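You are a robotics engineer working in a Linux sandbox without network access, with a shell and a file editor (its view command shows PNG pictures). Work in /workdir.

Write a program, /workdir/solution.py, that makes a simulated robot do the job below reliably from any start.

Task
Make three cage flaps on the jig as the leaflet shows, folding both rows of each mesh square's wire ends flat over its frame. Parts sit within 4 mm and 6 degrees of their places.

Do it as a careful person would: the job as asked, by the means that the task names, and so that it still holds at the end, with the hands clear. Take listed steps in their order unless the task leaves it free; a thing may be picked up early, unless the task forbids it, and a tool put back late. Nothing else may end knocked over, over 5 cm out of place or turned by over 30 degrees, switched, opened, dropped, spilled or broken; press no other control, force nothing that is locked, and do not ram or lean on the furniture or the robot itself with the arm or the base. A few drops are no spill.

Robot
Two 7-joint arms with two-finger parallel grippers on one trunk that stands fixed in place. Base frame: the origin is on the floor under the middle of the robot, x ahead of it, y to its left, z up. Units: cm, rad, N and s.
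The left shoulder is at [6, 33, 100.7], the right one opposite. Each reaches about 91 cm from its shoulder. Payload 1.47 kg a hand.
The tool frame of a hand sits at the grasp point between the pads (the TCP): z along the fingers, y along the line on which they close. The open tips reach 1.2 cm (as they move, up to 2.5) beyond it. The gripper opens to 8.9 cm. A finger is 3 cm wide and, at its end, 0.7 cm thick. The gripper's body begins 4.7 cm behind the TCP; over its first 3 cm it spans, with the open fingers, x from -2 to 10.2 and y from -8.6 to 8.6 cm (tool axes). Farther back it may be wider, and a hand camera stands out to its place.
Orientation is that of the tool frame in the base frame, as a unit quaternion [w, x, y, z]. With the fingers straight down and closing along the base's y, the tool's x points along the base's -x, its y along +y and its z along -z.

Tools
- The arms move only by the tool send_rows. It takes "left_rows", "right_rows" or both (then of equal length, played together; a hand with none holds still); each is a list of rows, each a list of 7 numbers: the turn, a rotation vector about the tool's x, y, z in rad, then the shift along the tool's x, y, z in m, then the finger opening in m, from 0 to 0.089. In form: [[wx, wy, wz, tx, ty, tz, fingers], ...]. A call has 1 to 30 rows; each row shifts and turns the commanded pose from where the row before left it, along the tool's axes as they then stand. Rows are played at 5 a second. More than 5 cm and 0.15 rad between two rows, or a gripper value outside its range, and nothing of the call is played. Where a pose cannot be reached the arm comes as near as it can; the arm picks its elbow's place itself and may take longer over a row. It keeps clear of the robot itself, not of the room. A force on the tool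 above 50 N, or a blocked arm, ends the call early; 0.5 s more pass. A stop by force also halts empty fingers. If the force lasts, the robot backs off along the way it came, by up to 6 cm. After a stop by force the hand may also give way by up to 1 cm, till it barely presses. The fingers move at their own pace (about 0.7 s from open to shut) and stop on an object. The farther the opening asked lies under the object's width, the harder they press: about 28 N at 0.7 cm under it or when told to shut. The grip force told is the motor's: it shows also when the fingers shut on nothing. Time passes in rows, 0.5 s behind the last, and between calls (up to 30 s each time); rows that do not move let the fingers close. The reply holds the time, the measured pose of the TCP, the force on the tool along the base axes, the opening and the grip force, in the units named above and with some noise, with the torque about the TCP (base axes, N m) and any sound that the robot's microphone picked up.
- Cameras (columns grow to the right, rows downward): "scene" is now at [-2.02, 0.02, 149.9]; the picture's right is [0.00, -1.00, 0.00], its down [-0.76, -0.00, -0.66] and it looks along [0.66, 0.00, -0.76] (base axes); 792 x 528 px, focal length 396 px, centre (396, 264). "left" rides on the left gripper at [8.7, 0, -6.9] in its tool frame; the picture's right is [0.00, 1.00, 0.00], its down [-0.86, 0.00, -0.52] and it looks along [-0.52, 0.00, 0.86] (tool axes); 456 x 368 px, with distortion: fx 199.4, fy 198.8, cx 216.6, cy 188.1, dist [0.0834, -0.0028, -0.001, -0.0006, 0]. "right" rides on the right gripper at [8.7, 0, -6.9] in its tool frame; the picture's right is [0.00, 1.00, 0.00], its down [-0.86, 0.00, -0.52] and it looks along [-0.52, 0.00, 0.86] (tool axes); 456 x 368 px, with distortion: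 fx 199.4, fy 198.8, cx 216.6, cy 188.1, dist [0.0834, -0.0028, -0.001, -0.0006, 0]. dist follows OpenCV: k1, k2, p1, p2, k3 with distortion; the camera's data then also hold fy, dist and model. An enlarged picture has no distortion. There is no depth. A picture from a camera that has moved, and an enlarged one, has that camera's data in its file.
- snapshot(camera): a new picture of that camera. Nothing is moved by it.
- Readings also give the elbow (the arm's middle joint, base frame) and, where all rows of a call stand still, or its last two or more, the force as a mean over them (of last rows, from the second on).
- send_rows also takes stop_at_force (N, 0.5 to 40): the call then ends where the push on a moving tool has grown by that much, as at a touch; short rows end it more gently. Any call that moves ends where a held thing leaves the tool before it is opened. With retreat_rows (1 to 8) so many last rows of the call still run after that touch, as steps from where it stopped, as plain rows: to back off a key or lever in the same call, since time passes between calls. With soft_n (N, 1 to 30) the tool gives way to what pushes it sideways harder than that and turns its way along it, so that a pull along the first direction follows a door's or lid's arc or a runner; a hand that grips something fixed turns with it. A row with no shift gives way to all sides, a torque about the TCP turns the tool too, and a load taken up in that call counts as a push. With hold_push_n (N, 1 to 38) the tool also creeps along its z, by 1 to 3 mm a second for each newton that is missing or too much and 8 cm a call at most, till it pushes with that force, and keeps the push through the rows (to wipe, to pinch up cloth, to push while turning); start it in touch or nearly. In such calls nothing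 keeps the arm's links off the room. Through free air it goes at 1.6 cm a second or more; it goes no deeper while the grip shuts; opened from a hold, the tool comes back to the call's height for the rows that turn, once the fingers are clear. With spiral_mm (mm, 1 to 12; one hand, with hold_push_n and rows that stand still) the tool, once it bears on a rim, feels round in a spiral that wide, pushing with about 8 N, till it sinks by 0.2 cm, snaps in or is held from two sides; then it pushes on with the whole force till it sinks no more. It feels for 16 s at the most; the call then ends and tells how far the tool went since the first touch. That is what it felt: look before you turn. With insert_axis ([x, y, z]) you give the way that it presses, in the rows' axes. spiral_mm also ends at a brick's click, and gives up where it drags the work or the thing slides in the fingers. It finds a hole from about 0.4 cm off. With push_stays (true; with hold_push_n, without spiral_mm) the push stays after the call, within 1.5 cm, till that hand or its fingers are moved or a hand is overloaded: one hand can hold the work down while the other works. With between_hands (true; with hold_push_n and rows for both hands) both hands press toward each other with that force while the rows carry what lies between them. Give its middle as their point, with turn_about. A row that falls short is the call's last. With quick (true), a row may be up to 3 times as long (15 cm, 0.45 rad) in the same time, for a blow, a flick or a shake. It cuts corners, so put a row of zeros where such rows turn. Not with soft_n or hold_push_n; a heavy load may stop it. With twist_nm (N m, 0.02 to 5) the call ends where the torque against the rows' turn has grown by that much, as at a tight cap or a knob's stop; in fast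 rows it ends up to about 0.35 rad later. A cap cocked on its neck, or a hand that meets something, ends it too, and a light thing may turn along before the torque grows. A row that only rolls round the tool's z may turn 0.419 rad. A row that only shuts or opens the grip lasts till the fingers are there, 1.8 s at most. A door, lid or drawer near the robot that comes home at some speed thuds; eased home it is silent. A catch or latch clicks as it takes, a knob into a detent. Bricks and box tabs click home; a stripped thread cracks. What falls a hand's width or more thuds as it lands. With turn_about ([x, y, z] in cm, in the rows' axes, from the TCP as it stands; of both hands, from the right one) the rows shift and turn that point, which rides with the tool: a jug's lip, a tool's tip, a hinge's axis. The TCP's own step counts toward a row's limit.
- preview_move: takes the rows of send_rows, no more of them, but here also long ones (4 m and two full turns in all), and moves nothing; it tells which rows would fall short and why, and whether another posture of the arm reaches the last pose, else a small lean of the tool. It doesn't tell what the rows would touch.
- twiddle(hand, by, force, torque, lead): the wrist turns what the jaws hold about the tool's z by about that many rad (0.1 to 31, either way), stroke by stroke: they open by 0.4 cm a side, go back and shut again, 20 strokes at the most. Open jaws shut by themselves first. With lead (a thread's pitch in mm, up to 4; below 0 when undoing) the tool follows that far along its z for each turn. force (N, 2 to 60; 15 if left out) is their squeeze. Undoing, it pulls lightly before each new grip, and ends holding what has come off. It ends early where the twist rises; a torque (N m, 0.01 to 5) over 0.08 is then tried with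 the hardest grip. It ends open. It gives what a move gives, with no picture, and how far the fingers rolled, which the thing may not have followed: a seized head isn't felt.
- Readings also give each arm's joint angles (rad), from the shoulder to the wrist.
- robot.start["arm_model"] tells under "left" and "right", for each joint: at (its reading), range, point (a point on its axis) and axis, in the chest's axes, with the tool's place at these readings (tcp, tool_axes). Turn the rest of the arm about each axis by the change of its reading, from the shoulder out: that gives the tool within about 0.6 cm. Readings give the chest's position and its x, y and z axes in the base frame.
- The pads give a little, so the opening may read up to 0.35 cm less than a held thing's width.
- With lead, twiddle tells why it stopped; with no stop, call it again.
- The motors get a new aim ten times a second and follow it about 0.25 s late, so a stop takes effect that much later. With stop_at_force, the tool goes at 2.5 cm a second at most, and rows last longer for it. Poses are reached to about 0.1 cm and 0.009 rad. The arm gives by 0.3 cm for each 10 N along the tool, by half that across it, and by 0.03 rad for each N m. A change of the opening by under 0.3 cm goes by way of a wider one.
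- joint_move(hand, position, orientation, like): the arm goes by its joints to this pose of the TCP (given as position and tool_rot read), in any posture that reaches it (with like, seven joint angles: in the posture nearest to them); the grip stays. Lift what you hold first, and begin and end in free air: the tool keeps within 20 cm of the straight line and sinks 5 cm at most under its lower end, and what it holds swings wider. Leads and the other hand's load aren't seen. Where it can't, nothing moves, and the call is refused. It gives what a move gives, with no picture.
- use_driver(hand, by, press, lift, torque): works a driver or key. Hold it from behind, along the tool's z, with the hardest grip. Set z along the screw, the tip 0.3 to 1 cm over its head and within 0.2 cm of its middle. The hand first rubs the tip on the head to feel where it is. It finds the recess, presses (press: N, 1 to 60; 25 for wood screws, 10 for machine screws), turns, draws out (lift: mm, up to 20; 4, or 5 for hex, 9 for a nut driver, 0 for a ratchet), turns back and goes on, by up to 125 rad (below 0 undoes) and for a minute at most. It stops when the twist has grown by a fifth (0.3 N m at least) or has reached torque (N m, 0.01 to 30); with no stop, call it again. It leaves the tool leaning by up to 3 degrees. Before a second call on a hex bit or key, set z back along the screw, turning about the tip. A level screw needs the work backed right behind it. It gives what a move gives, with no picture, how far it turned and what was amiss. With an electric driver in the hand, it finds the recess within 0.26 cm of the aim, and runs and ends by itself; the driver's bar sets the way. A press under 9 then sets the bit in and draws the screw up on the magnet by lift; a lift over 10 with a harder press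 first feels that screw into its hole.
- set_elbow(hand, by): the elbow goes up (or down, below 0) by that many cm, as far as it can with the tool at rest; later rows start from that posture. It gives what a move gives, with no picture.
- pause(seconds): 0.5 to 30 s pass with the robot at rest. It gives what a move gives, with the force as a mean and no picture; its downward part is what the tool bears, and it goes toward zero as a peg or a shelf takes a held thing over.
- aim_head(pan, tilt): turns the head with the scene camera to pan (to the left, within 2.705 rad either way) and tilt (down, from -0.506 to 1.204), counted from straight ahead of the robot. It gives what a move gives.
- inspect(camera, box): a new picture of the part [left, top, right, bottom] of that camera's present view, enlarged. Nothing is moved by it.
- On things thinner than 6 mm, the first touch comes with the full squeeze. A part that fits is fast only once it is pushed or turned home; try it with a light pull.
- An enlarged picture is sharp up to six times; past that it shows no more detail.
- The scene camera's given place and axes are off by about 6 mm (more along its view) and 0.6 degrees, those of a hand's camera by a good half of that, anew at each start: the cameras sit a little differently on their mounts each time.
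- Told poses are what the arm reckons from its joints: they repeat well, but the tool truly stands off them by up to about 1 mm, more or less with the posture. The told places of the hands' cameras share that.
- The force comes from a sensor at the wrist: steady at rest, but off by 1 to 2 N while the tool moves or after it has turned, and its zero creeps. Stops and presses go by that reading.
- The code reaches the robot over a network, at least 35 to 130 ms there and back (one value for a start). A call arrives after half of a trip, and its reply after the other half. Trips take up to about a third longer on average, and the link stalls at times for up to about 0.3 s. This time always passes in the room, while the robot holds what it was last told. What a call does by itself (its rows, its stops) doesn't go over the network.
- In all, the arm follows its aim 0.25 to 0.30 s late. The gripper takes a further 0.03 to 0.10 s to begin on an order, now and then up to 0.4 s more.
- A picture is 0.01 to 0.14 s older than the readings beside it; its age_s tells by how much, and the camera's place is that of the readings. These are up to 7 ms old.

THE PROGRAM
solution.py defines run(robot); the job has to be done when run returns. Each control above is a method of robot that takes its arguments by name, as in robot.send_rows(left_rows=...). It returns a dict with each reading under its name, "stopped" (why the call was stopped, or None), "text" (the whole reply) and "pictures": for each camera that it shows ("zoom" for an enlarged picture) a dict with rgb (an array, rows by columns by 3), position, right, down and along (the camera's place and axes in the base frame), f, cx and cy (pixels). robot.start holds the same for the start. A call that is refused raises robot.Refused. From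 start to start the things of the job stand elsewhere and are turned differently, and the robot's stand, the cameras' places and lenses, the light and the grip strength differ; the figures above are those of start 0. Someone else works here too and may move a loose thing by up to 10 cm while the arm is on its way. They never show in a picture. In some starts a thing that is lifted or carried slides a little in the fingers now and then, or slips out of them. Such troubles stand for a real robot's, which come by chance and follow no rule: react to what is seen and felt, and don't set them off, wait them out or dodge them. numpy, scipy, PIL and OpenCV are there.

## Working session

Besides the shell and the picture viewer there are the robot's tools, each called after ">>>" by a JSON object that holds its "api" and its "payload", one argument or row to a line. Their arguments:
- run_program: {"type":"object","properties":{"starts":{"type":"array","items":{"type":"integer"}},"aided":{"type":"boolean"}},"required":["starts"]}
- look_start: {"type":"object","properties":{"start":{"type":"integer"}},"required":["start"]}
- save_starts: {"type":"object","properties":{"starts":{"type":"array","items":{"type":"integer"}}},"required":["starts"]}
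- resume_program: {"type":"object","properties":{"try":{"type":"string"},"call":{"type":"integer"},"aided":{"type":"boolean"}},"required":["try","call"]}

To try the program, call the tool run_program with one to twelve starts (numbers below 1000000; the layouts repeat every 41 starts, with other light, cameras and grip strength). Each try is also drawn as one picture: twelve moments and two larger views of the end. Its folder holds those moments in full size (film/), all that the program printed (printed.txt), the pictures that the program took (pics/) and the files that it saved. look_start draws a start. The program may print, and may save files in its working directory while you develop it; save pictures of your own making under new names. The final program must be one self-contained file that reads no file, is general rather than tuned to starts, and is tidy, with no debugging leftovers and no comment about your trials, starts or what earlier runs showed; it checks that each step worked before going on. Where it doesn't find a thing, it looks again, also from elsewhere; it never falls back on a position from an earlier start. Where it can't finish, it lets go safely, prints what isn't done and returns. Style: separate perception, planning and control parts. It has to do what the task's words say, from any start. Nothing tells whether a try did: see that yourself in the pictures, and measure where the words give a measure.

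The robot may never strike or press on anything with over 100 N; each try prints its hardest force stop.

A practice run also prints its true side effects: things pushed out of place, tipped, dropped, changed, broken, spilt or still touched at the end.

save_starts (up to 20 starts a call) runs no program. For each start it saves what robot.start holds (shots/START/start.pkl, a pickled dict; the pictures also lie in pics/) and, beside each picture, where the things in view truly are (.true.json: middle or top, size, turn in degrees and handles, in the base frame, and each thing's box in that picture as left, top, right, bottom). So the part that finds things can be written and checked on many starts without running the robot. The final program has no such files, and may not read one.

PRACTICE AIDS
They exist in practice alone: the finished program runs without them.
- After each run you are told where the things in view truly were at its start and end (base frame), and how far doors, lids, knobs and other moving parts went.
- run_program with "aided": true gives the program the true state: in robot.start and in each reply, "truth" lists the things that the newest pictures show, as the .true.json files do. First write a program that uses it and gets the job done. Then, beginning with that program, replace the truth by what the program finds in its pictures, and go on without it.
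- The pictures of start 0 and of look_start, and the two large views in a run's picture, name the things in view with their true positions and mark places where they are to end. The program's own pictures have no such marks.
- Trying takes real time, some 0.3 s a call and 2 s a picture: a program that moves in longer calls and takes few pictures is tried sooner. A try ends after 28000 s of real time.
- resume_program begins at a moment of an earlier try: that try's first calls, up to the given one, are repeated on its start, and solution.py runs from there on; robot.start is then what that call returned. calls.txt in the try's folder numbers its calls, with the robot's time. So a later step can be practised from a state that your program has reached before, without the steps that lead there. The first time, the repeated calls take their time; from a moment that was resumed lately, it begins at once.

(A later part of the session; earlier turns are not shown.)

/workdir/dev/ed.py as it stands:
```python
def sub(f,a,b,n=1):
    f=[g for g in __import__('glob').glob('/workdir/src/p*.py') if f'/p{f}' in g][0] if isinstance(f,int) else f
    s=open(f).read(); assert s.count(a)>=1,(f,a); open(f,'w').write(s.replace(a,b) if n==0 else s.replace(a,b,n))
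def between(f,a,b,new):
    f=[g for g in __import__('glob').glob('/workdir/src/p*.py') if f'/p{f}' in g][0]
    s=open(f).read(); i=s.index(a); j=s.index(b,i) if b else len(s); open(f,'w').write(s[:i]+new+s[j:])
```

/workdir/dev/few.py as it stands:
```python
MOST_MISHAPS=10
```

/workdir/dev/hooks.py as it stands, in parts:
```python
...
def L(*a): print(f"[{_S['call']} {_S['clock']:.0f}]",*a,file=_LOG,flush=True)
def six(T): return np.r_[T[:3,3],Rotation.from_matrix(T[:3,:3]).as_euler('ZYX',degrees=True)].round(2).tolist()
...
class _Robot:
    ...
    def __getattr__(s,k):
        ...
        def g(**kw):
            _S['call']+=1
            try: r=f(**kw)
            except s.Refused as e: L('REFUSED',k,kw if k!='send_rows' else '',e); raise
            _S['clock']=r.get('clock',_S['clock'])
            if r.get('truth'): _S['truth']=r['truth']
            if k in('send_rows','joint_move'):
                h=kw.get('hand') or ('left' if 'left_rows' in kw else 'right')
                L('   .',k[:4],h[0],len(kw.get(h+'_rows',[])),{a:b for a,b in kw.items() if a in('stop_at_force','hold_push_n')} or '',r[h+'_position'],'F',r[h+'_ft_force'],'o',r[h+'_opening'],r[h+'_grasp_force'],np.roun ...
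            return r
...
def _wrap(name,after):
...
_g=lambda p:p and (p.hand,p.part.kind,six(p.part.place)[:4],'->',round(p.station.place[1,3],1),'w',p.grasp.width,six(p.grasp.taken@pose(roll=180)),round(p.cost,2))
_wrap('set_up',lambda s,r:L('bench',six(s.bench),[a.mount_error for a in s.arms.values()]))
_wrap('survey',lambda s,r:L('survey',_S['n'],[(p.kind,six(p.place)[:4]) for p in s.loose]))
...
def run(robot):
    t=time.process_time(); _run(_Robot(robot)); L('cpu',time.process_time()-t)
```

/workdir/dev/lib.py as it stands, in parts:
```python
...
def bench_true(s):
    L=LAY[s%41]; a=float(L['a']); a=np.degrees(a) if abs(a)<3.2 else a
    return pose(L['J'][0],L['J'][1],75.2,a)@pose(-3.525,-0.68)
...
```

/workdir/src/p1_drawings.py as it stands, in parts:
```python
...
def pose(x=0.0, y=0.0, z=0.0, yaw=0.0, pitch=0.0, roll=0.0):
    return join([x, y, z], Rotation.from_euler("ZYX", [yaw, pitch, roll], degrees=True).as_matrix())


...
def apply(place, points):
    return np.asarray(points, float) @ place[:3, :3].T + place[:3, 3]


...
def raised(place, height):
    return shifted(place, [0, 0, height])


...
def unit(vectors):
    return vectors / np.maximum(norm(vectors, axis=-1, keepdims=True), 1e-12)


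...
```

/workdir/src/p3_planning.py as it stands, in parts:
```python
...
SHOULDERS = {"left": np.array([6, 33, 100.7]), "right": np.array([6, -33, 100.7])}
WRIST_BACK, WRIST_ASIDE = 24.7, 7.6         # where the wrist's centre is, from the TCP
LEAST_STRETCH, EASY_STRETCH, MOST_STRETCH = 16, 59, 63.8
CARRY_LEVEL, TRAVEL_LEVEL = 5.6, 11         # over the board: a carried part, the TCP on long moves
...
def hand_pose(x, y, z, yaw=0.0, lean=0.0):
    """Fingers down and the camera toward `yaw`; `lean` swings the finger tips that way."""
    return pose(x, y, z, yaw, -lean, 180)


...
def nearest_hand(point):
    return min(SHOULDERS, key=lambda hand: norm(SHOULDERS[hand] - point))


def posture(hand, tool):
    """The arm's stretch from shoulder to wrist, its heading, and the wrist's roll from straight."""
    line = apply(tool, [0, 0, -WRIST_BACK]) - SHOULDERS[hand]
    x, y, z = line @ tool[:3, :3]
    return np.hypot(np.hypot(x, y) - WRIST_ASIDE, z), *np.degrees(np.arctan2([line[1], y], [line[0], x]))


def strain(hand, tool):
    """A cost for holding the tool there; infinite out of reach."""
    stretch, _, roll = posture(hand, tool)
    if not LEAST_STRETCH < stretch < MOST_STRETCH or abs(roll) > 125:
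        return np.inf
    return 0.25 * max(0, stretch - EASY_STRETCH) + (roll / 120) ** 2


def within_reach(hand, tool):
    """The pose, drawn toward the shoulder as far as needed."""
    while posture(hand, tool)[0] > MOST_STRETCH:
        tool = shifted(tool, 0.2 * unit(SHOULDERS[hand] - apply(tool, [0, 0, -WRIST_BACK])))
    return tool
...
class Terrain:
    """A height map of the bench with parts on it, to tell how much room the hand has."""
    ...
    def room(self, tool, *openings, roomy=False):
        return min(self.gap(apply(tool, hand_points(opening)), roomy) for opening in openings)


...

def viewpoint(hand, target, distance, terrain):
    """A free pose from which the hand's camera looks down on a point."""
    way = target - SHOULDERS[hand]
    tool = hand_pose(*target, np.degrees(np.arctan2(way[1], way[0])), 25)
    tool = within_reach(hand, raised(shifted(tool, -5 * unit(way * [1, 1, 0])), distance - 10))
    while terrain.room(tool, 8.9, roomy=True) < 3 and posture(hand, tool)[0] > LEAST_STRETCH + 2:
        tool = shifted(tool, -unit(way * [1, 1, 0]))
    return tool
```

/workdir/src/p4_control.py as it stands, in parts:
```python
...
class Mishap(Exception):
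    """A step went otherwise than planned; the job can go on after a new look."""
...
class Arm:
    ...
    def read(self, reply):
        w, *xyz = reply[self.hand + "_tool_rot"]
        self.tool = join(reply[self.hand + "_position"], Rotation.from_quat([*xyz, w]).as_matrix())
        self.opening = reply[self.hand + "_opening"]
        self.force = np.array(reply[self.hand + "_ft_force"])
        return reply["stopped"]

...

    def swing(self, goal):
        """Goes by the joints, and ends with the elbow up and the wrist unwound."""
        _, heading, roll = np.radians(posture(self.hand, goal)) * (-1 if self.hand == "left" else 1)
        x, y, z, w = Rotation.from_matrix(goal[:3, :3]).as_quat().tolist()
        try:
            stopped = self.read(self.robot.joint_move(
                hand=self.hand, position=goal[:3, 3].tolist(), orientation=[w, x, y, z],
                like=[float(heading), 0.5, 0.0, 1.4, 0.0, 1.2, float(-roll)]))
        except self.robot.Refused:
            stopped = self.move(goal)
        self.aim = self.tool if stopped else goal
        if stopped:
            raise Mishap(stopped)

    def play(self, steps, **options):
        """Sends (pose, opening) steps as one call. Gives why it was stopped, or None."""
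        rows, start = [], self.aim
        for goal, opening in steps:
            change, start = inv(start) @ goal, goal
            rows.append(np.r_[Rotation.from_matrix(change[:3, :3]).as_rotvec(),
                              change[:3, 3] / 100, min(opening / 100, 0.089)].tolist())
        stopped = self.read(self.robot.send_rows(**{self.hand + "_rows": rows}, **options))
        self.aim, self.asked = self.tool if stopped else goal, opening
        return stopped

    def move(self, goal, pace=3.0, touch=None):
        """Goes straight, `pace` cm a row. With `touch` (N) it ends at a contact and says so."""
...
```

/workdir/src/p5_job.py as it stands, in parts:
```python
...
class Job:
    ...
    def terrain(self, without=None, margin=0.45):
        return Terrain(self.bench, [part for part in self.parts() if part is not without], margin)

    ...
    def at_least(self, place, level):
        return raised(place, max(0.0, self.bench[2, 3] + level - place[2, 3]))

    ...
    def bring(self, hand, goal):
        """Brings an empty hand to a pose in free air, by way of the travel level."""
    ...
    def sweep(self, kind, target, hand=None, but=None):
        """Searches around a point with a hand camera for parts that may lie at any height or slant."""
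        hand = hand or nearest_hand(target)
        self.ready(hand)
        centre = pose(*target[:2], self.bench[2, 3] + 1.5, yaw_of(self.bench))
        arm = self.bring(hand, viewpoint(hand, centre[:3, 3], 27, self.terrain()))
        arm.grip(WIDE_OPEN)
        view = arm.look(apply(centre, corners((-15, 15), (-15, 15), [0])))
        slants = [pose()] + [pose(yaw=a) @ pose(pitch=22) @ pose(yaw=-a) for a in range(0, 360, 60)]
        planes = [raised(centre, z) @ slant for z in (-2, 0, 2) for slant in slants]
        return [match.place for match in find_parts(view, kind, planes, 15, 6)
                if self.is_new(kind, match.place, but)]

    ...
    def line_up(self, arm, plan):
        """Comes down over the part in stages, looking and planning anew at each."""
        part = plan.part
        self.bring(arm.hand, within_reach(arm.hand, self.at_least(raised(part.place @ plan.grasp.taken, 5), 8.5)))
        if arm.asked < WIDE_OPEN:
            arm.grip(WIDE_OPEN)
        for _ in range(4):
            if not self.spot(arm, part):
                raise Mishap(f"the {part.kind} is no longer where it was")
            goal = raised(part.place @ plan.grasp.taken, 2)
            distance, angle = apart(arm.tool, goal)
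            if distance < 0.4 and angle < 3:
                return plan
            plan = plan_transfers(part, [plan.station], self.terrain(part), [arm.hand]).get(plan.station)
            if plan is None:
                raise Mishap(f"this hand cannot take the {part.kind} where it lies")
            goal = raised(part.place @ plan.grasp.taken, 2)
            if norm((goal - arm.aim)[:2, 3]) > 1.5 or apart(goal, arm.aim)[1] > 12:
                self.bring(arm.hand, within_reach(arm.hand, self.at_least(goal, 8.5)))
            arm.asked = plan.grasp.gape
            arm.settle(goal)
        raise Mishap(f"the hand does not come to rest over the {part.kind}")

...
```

>>> {"api": "resume_program", "payload": {
  "try": "022_start11",
  "call": 63
}}

```text
start 11: the program ran to its end; ended at 80 s after 12 calls; force stops 0; side effects: none; picture: runs/023_start11/film.png
truly, at the start (base frame, cm): pronged mesh square middle [72.0, -7.5, 75.4], turned -19.0 degrees; bent flap frame middle [89.3, -22.5, 77.3], turned -135.0 degrees; pronged mesh square middle [75.7, -23.3, 75.4], turned -135.0 degrees; bent flap frame middle [44.8, -67.0, 77.3], turned -135.0 degrees; pronged mesh square middle [25.8, -52.4, 75.4], turned 46.0 degrees; bent flap frame middle [36.5, -75.3, 77.3], turned -135.0 degrees; flap jig middle [56.0, -40.8, 77.1], turned -135.0 degrees; cage flap job board middle [62.6, -48.4, 75.6], turned -135.0 degrees
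truly, at the end (base frame, cm): pronged mesh square middle [72.0, -7.5, 75.4], turned -19.0 degrees; bent flap frame middle [89.3, -22.5, 77.3], turned -135.0 degrees; pronged mesh square middle [53.0, -39.0, 78.4], turned -135.0 degrees; bent flap frame middle [44.8, -67.0, 77.3], turned -135.0 degrees; pronged mesh square middle [25.8, -52.4, 75.4], turned 46.0 degrees; bent flap frame middle [36.5, -75.3, 77.3], turned -135.0 degrees; row of wire ends middle [23.3, -55.0, 76.1], turned to 0.0 degrees (shut -30.0, open 105.0); row of wire ends middle [28.3, -49.8, 76.1], turned to -0.0 degrees (shut -30.0, open 105.0); flap jig middle [56.0, -40.8, 77.1], turned -135.0 degrees; cage flap job board middle [62.6, -48.4, 75.6], turned -135.0 degrees
truly, parts that move: row of wire ends turns from -30 (shut) to 105 (open) degrees: 0 at the start, 0 to 0 on the way, 0 at the end; row of wire ends turns from -30 (shut) to 105 (open) degrees: -0 at the start, -0 to -0 on the way, -0 at the end; row of wire ends turns from -30 (shut) to 105 (open) degrees: -0 at the start, -0 to -0 on the way, -0 at the end; row of wire ends turns from -30 (shut) to 105 (open) degrees: 0 at the start, 0 to 0 on the way, 0 at the end
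like [-0.78 -0.01  0.    2.38  0.    0.77 -0.  ] stretch 35.87572577972333
jm [35.9, -62.45, 86.17] [-0.59, -0.01, -0.18, 2.38, -0.0, 0.77, 0.0] elbow [-32.5 -29.1  54.9] None
like [-0.78 -0.2   0.    2.59  0.    0.76 -0.  ] stretch 30.17225300866304
jm [31.67, -58.29, 86.24] [-0.76, -0.2, -0.02, 2.59, 0.0, 0.76, -0.0] elbow [-38.3 -29.2  55.3] None
33 78
PV every row is in reach
30 78
PV every row is in reach
27.7 86.2
PV every row is in reach
27.7 78
PV every row is in reach
24 78
PV every row is in reach
like [-0.78 -0.31  0.    2.69  0.    0.77 -0.  ] stretch 27.367996224006095
jm [29.49, -56.14, 86.21] [-0.76, -0.31, -0.02, 2.69, -0.01, 0.76, 0.01] elbow [-41.4 -29.3  55. ] None
like [-0.78 -0.43  0.    2.78  0.    0.79 -0.  ] stretch 24.60986475004784
jm [27.39, -53.98, 86.24] [-0.76, -0.43, -0.02, 2.78, -0.02, 0.79, 0.02] elbow [-44.9 -29.3  54.3] None
like [-0.78 -0.53  0.    2.85  0.    0.82 -0.  ] stretch 22.55708376922137
jm [25.75, -52.48, 86.18] [-0.76, -0.52, -0.02, 2.85, -0.02, 0.81, 0.02] elbow [-47.6 -29.5  53.5] None
```

```bash
cd /workdir; cat dev/ed.py; python3 - <<'E'
exec(open('/workdir/dev/ed.py').read())
sub(3,'''WRIST_BACK, WRIST_ASIDE = 24.7, 7.6         # where the wrist's centre is, from the TCP
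''','''UPPER_ARM, FOREARM = 29.8, 35.1
WRIST_BACK, WRIST_ASIDE = 24.7, 7.6         # where the wrist's centre is, from the TCP
''')
sub(3,'''def posture(hand, tool):
    """The arm's stretch from shoulder to wrist, its heading, and the wrist's roll from straight."""
    line = apply(tool, [0, 0, -WRIST_BACK]) - SHOULDERS[hand]
    x, y, z = line @ tool[:3, :3]
    return np.hypot(np.hypot(x, y) - WRIST_ASIDE, z), *np.degrees(np.arctan2([line[1], y], [line[0], x]))


def strain(hand, tool):
    """A cost for holding the tool there; infinite out of reach."""
    stretch, _, roll = posture(hand, tool)
    if not LEAST_STRETCH < stretch < MOST_STRETCH or abs(roll) > 125:
        return np.inf
    return 0.25 * max(0, stretch - EASY_STRETCH) + (roll / 120) ** 2


def within_reach(hand, tool):
    """The pose, drawn toward the shoulder as far as needed."""
    while posture(hand, tool)[0] > MOST_STRETCH:
''','''def wrist(hand, tool):
    """The line from the shoulder to the wrist's centre, and the wrist's roll from straight."""
    x, y, z = (apply(tool, [0, 0, -WRIST_BACK]) - SHOULDERS[hand]) @ tool[:3, :3]
    return tool[:3, :3] @ ([x, y, z] - WRIST_ASIDE * unit([x, y, 0])), np.degrees(np.arctan2(y, x))


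def upright_joints(hand, tool):
    """Joint angles (rad) that about give this pose, with the elbow on top and the wrist unwound."""
    line, roll = wrist(hand, tool)
    stretch, heading = norm(line), np.arctan2(line[1], line[0])
    lift, fold = (np.arccos(np.clip((UPPER_ARM ** 2 + b * b - c * c) / (2 * UPPER_ARM * b), -1, 1))
                  for b, c in ((stretch, FOREARM), (FOREARM, stretch)))
    shoulder, elbow = np.arccos(line[2] / stretch) - lift - 0.18, np.pi - fold + 0.4    # both links are cranked
    pitch = np.pi - np.arcsin(tool[:2, 2] @ unit(line[:2]))
    sense = -1 if hand == "left" else 1
    return np.r_[sense * heading, shoulder, 0, elbow, 0, pitch - shoulder - elbow, -sense * np.radians(roll)].tolist()


def strain(hand, tool):
    """A cost for holding the tool there; infinite out of reach."""
    line, roll = wrist(hand, tool)
    if not LEAST_STRETCH < norm(line) < MOST_STRETCH or abs(roll) > 125:
        return np.inf
    return 0.25 * max(0, norm(line) - EASY_STRETCH) + (roll / 120) ** 2


def within_reach(hand, tool):
    """The pose, drawn toward the shoulder as far as needed."""
    while norm(wrist(hand, tool)[0]) > MOST_STRETCH:
''')
s=open('/workdir/src/p3_planning.py').read()
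i=s.index('def viewpoint(')
s=s[:i]+'''def viewpoint(hand, target, terrain):
    """A free pose from which the hand's camera looks down on a point from about 27 cm."""
    way = unit((target - SHOULDERS[hand]) * [1, 1, 0])
    for back, lean in itertools.product(range(0, 30, 2), (25, 10, -5, -20)):
        tool = hand_pose(*(target - back * way), np.degrees(np.arctan2(way[1], way[0])), lean)
        tool = within_reach(hand, tool @ pose(2.7, 0, -17.6))
        if norm(wrist(hand, tool)[0]) > LEAST_STRETCH + 8 and terrain.room(tool, 8.9, roomy=True) > 3:
            return tool
    return None
'''
open('/workdir/src/p3_planning.py','w').write(s)

sub(4,'''        self.force = np.array(reply[self.hand + "_ft_force"])
''','''        self.joints = list(reply[self.hand + "_joint angles"])
''')
between(4,'    def swing(self, goal):','    def play(self','''    def by_joints(self, goal, joints):
        x, y, z, w = Rotation.from_matrix(goal[:3, :3]).as_quat().tolist()
        stopped = self.read(self.robot.joint_move(hand=self.hand, position=goal[:3, 3].tolist(),
                                                  orientation=[w, x, y, z], like=joints))
        self.aim = self.tool if stopped else goal
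        return stopped

    def swing(self, goal):
        """Makes a long move with an empty hand. If something is in the way, it goes back."""
        start = self.tool, self.joints
        try:
            stopped = self.by_joints(goal, upright_joints(self.hand, goal))
        except self.robot.Refused:
            stopped = self.move(goal)
        if stopped:
            self.by_joints(*start)
            raise Mishap(stopped)

''')
sub(5,'''        arm = self.bring(hand, viewpoint(hand, centre[:3, 3], 27, self.terrain()))
''','''        place = viewpoint(hand, centre[:3, 3], self.terrain())
        if place is None:
            return []
        arm = self.bring(hand, place)
''')
sub(5,'''        part = plan.part
        self.bring(arm.hand, within_reach(arm.hand, self.at_least(raised(part.place @ plan.grasp.taken, 5), 8.5)))
''','''        part = plan.part
        part.failed.append(plan.grasp)
        self.bring(arm.hand, within_reach(arm.hand, self.at_least(raised(part.place @ plan.grasp.taken, 5), 8.5)))
        part.failed.pop()
''')
h=open('/workdir/dev/hooks.py').read()
h=h.replace("(r['stopped'] or '')[:150])","(r['stopped'] or '')[:150]); _S['j3']=max(_S.get('j3',(0,0)),(abs(r[h+'_joint angles'][2]),_S['call']))\n                if 'B' in _S: _S['el']=min(_S.get('el',(99,0)),(round(float(apply(inv(_S['B']),r[h+'_elbow'])[1]),1),_S['call']))")
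h=h.replace("_wrap('set_up',lambda s,r:L(","_wrap('set_up',lambda s,r:_S.update(B=s.bench) or L(")
h=h.replace("L('cpu',time.process_time()-t)","L('cpu',round(time.process_time()-t),'j3',_S['j3'],'elbow',_S.get('el'))")
open('/workdir/dev/hooks.py','w').write(h)
E
grep -n "def swing" -B8 -A16 src/p4_control.py; grep -n "posture(" src/*.py; bash dev/build.sh dev/hooks.py dev/few.py; cat dev/sm.py; python3 - <<'E'
exec(open('/workdir/dev/lib.py').read())
print(np.round(upright_joints('right',hand_pose(25.73,-52.47,86.2,-44.4)),2), np.round(upright_joints('left',hand_pose(46.23,-2.23,106,180)),2))
for s in range(28): print(s, six(bench_true(s))[:4], end='; ')
B=bench_true(11); T=Terrain(B,[],.45)
for x,y in itertools.product((-10,-3,13,25),(30,-30,10,48,-42)):
    t=apply(B,[x,y,1.5]); h=nearest_hand(t); v=viewpoint(h,t,T); print(x,y,h,None if v is None else (six(inv(B)@v@pose(roll=180)),np.round(upright_joints(h,v),1)))
E
```

```text
def sub(f,a,b,n=1):
    f=[g for g in __import__('glob').glob('/workdir/src/p*.py') if f'/p{f}' in g][0] if isinstance(f,int) else f
    s=open(f).read(); assert s.count(a)>=1,(f,a); open(f,'w').write(s.replace(a,b) if n==0 else s.replace(a,b,n))
def between(f,a,b,new):
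    f=[g for g in __import__('glob').glob('/workdir/src/p*.py') if f'/p{f}' in g][0]
    s=open(f).read(); i=s.index(a); j=s.index(b,i) if b else len(s); open(f,'w').write(s[:i]+new+s[j:])
64-
65-    def by_joints(self, goal, joints):
66-        x, y, z, w = Rotation.from_matrix(goal[:3, :3]).as_quat().tolist()
67-        stopped = self.read(self.robot.joint_move(hand=self.hand, position=goal[:3, 3].tolist(),
68-                                                  orientation=[w, x, y, z], like=joints))
69-        self.aim = self.tool if stopped else goal
70-        return stopped
71-
72:    def swing(self, goal):
73-        """Makes a long move with an empty hand. If something is in the way, it goes back."""
74-        start = self.tool, self.joints
75-        try:
76-            stopped = self.by_joints(goal, upright_joints(self.hand, goal))
77-        except self.robot.Refused:
78-            stopped = self.move(goal)
79-        if stopped:
80-            self.by_joints(*start)
81-            raise Mishap(stopped)
82-
83-    def play(self, steps, **options):
84-        """Sends (pose, opening) steps as one call. Gives why it was stopped, or None."""
85-        rows, start = [], self.aim
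86-        for goal, opening in steps:
87-            change, start = inv(start) @ goal, goal
88-            rows.append(np.r_[Rotation.from_matrix(change[:3, :3]).as_rotvec(),
import sys,re,glob,numpy as np
# summary of runs: sm.py 021
for d in sorted(glob.glob(f'/workdir/runs/{sys.argv[1]}*'),key=lambda d:int(d.split('start')[1])):
    t=open(d+'/log.txt').read(); print('==',d.split('/')[-1],t.strip().split('\n')[-1][:22])
    L=[(k,eval(v)) for k,v in re.findall(r'LAID (\w+) (\[.*\])',t)]
    print('  laid',' '.join(f"{k[0]}({v[0]},{v[1]},{(v[3]+90)%180-90:.1f})" for k,v in L if k=='frame'), 'pinches',len(re.findall(r"lined.*'w', 0\.",t)))
    o=[]
    for m in re.finditer(r'CHECK \d+ (\[.*?\]) (\[\[.*\]\])(.*)',t):
        a=eval(m.group(1)); P=eval(m.group(2)); tr=re.findall(r'row(-?[\d.]+)',m.group(3))
        if max(a)<10: o.append('|'); continue
        f=P[1]; e=max(np.hypot(f[0],f[1]+7.16*np.radians(f[3])),np.hypot(f[0],f[1]))
        o.append(f"{a[0]}/{a[1]}"+(('('+'/'.join(str(round(float(x))) for x in tr)+')' if tr else '')+f'e{e:.2f}' if min(a)>70 else ''))
    print('  fold',' '.join(o))
    for l in t.split('\n'):
        if 'MISHAP' in l or 'REFUSED' in l: print('  ',l[:130])
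[-0.78 -0.53  0.    2.85  0.    0.82 -0.  ] [ 0.72  0.19  0.    1.53  0.    1.41 -2.42]
0 [64.97  5.02 75.2   0.  ]; 1 [64.97 -9.98 75.2   0.  ]; 2 [64.97  0.02 75.2   0.  ]; 3 [64.97  0.02 75.2   0.  ]; 4 [64.97  0.02 75.2   0.  ]; 5 [64.97  0.02 75.2   0.  ]; 6 [64.97 -4.98 75.2   0.  ]; 7 [ 52.95 -38.87  75.2  -45.  ]; 8 [64.97 -4.98 75.2   0.  ]; 9 [64.97 -9.98 75.2   0.  ]; 10 [64.97  0.02 75.2   0.  ]; 11 [ 52.95 -38.87  75.2  -45.  ]; 12 [64.97  5.02 75.2   0.  ]; 13 [64.97  0.02 75.2   0.  ]; 14 [64.97  0.02 75.2   0.  ]; 15 [64.97  0.02 75.2   0.  ]; 16 [64.97 -9.98 75.2   0.  ]; 17 [64.97 -9.98 75.2   0.  ]; 18 [64.97  5.02 75.2   0.  ]; 19 [64.97  0.02 75.2   0.  ]; 20 [64.97 -4.98 75.2   0.  ]; 21 [64.97  0.02 75.2   0.  ]; 22 [64.97 -9.98 75.2   0.  ]; 23 [64.97  0.02 75.2   0.  ]; 24 [64.97  0.02 75.2   0.  ]; 25 [64.97 -4.98 75.2   0.  ]; 26 [64.97  5.02 75.2   0.  ]; 27 [64.97 -4.98 75.2   0.  ]; -10 30 right (array([-12.1 ,  25.47,  18.59,  65.14, -25.  ,  -0.  ]), array([0.4, 0.2, 0. , 2. , 0. , 0.5, 0. ]))
-10 -30 right (array([ -5.78, -30.15,  18.8 ,  -2.  ,   5.  ,  -0.  ]), array([-0.8, -0.4,  0. ,  2.5,  0. ,  1.1, -0. ]))
-10 10 right (array([-12.86,   5.91,  18.59,  54.99, -25.  ,  -0.  ]), array([ 0.2, -0.4,  0. ,  2.7,  0. ,  0.4,  0. ]))
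-10 48 left (array([-14.62,  46.11,  18.59,  22.31, -25.  ,  -0.  ]), array([ 0.4,  0.7,  0. ,  1.3,  0. ,  0.7, -0. ]))
-10 -42 right (array([-10.36, -41.83,  19.3 , -25.34, -10.  ,  -0.  ]), array([-1.2, -0.7,  0. ,  2.8,  0. ,  0.9,  0. ]))
-3 30 right (array([ -5.51,  25.69,  18.59,  59.81, -25.  ,  -0.  ]), array([0.3, 0.3, 0. , 1.9, 0. , 0.5, 0. ]))
-3 -30 right (array([ -3.4 , -29.99,  19.3 ,  -1.59, -10.  ,  -0.  ]), array([-0.8, -0.6,  0. ,  2.7,  0. ,  0.9,  0. ]))
-3 10 right (array([ -6.3 ,   6.25,  18.59,  48.66, -25.  ,  -0.  ]), array([ 0.1, -0.2,  0. ,  2.5,  0. ,  0.4,  0. ]))
-3 48 right (array([ -5.03,  43.44,  18.59,  65.97, -25.  ,  -0.  ]), array([ 0.4,  0.9,  0. ,  0.9,  0. ,  0.9, -0. ]))
-3 -42 right (array([ -3.37, -41.86,  19.3 , -20.66, -10.  ,  -0.  ]), array([-1.1, -0.5,  0. ,  2.6,  0. ,  0.8, -0. ]))
13 30 right (array([  9.76,  26.2 ,  18.59,  49.54, -25.  ,  -0.  ]), array([0.1, 0.6, 0. , 1.4, 0. , 0.7, 0. ]))
13 -30 right (array([  8.01, -29.91,  18.59,  -1.08, -25.  ,  -0.  ]), array([-0.8, -0.3,  0. ,  2.6,  0. ,  0.4,  0. ]))
13 10 right (array([  9.06,   6.94,  18.59,  37.79, -25.  ,  -0.  ]), array([-0.1,  0.2,  0. ,  2.1,  0. ,  0.4,  0. ]))
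13 48 right (array([  6.52,  38.08,  17.21,  56.83, -25.  ,  -0.  ]), array([ 0.2,  1. ,  0. ,  0.8,  0. ,  0.9, -0. ]))
13 -42 right (array([  8.17, -40.76,  18.59, -14.43, -25.  ,  -0.  ]), array([-1. , -0.2,  0. ,  2.5,  0. ,  0.4, -0. ]))
25 30 right (array([ 20.67,  25.9 ,  18.38,  43.44, -25.  ,  -0.  ]), array([-0. ,  1. ,  0. ,  0.8,  0. ,  0.9,  0. ]))
25 -30 right (array([ 20.01, -29.92,  18.59,  -0.88, -25.  ,  -0.  ]), array([-0.8,  0.1,  0. ,  2.1,  0. ,  0.4, -0. ]))
25 10 right (array([ 20.77,   7.35,  18.59,  32.06, -25.  ,  -0.  ]), array([-0.2,  0.5,  0. ,  1.7,  0. ,  0.6,  0. ]))
25 48 right (array([ 13.2 ,  33.42,  16.05,  51.02, -25.  ,  -0.  ]), array([0.1, 1. , 0. , 0.8, 0. , 0.9, 0. ]))
25 -42 right (array([ 20.11, -40.98,  18.59, -11.74, -25.  ,  -0.  ]), array([-1. ,  0.2,  0. ,  2.1,  0. ,  0.4, -0. ]))
```

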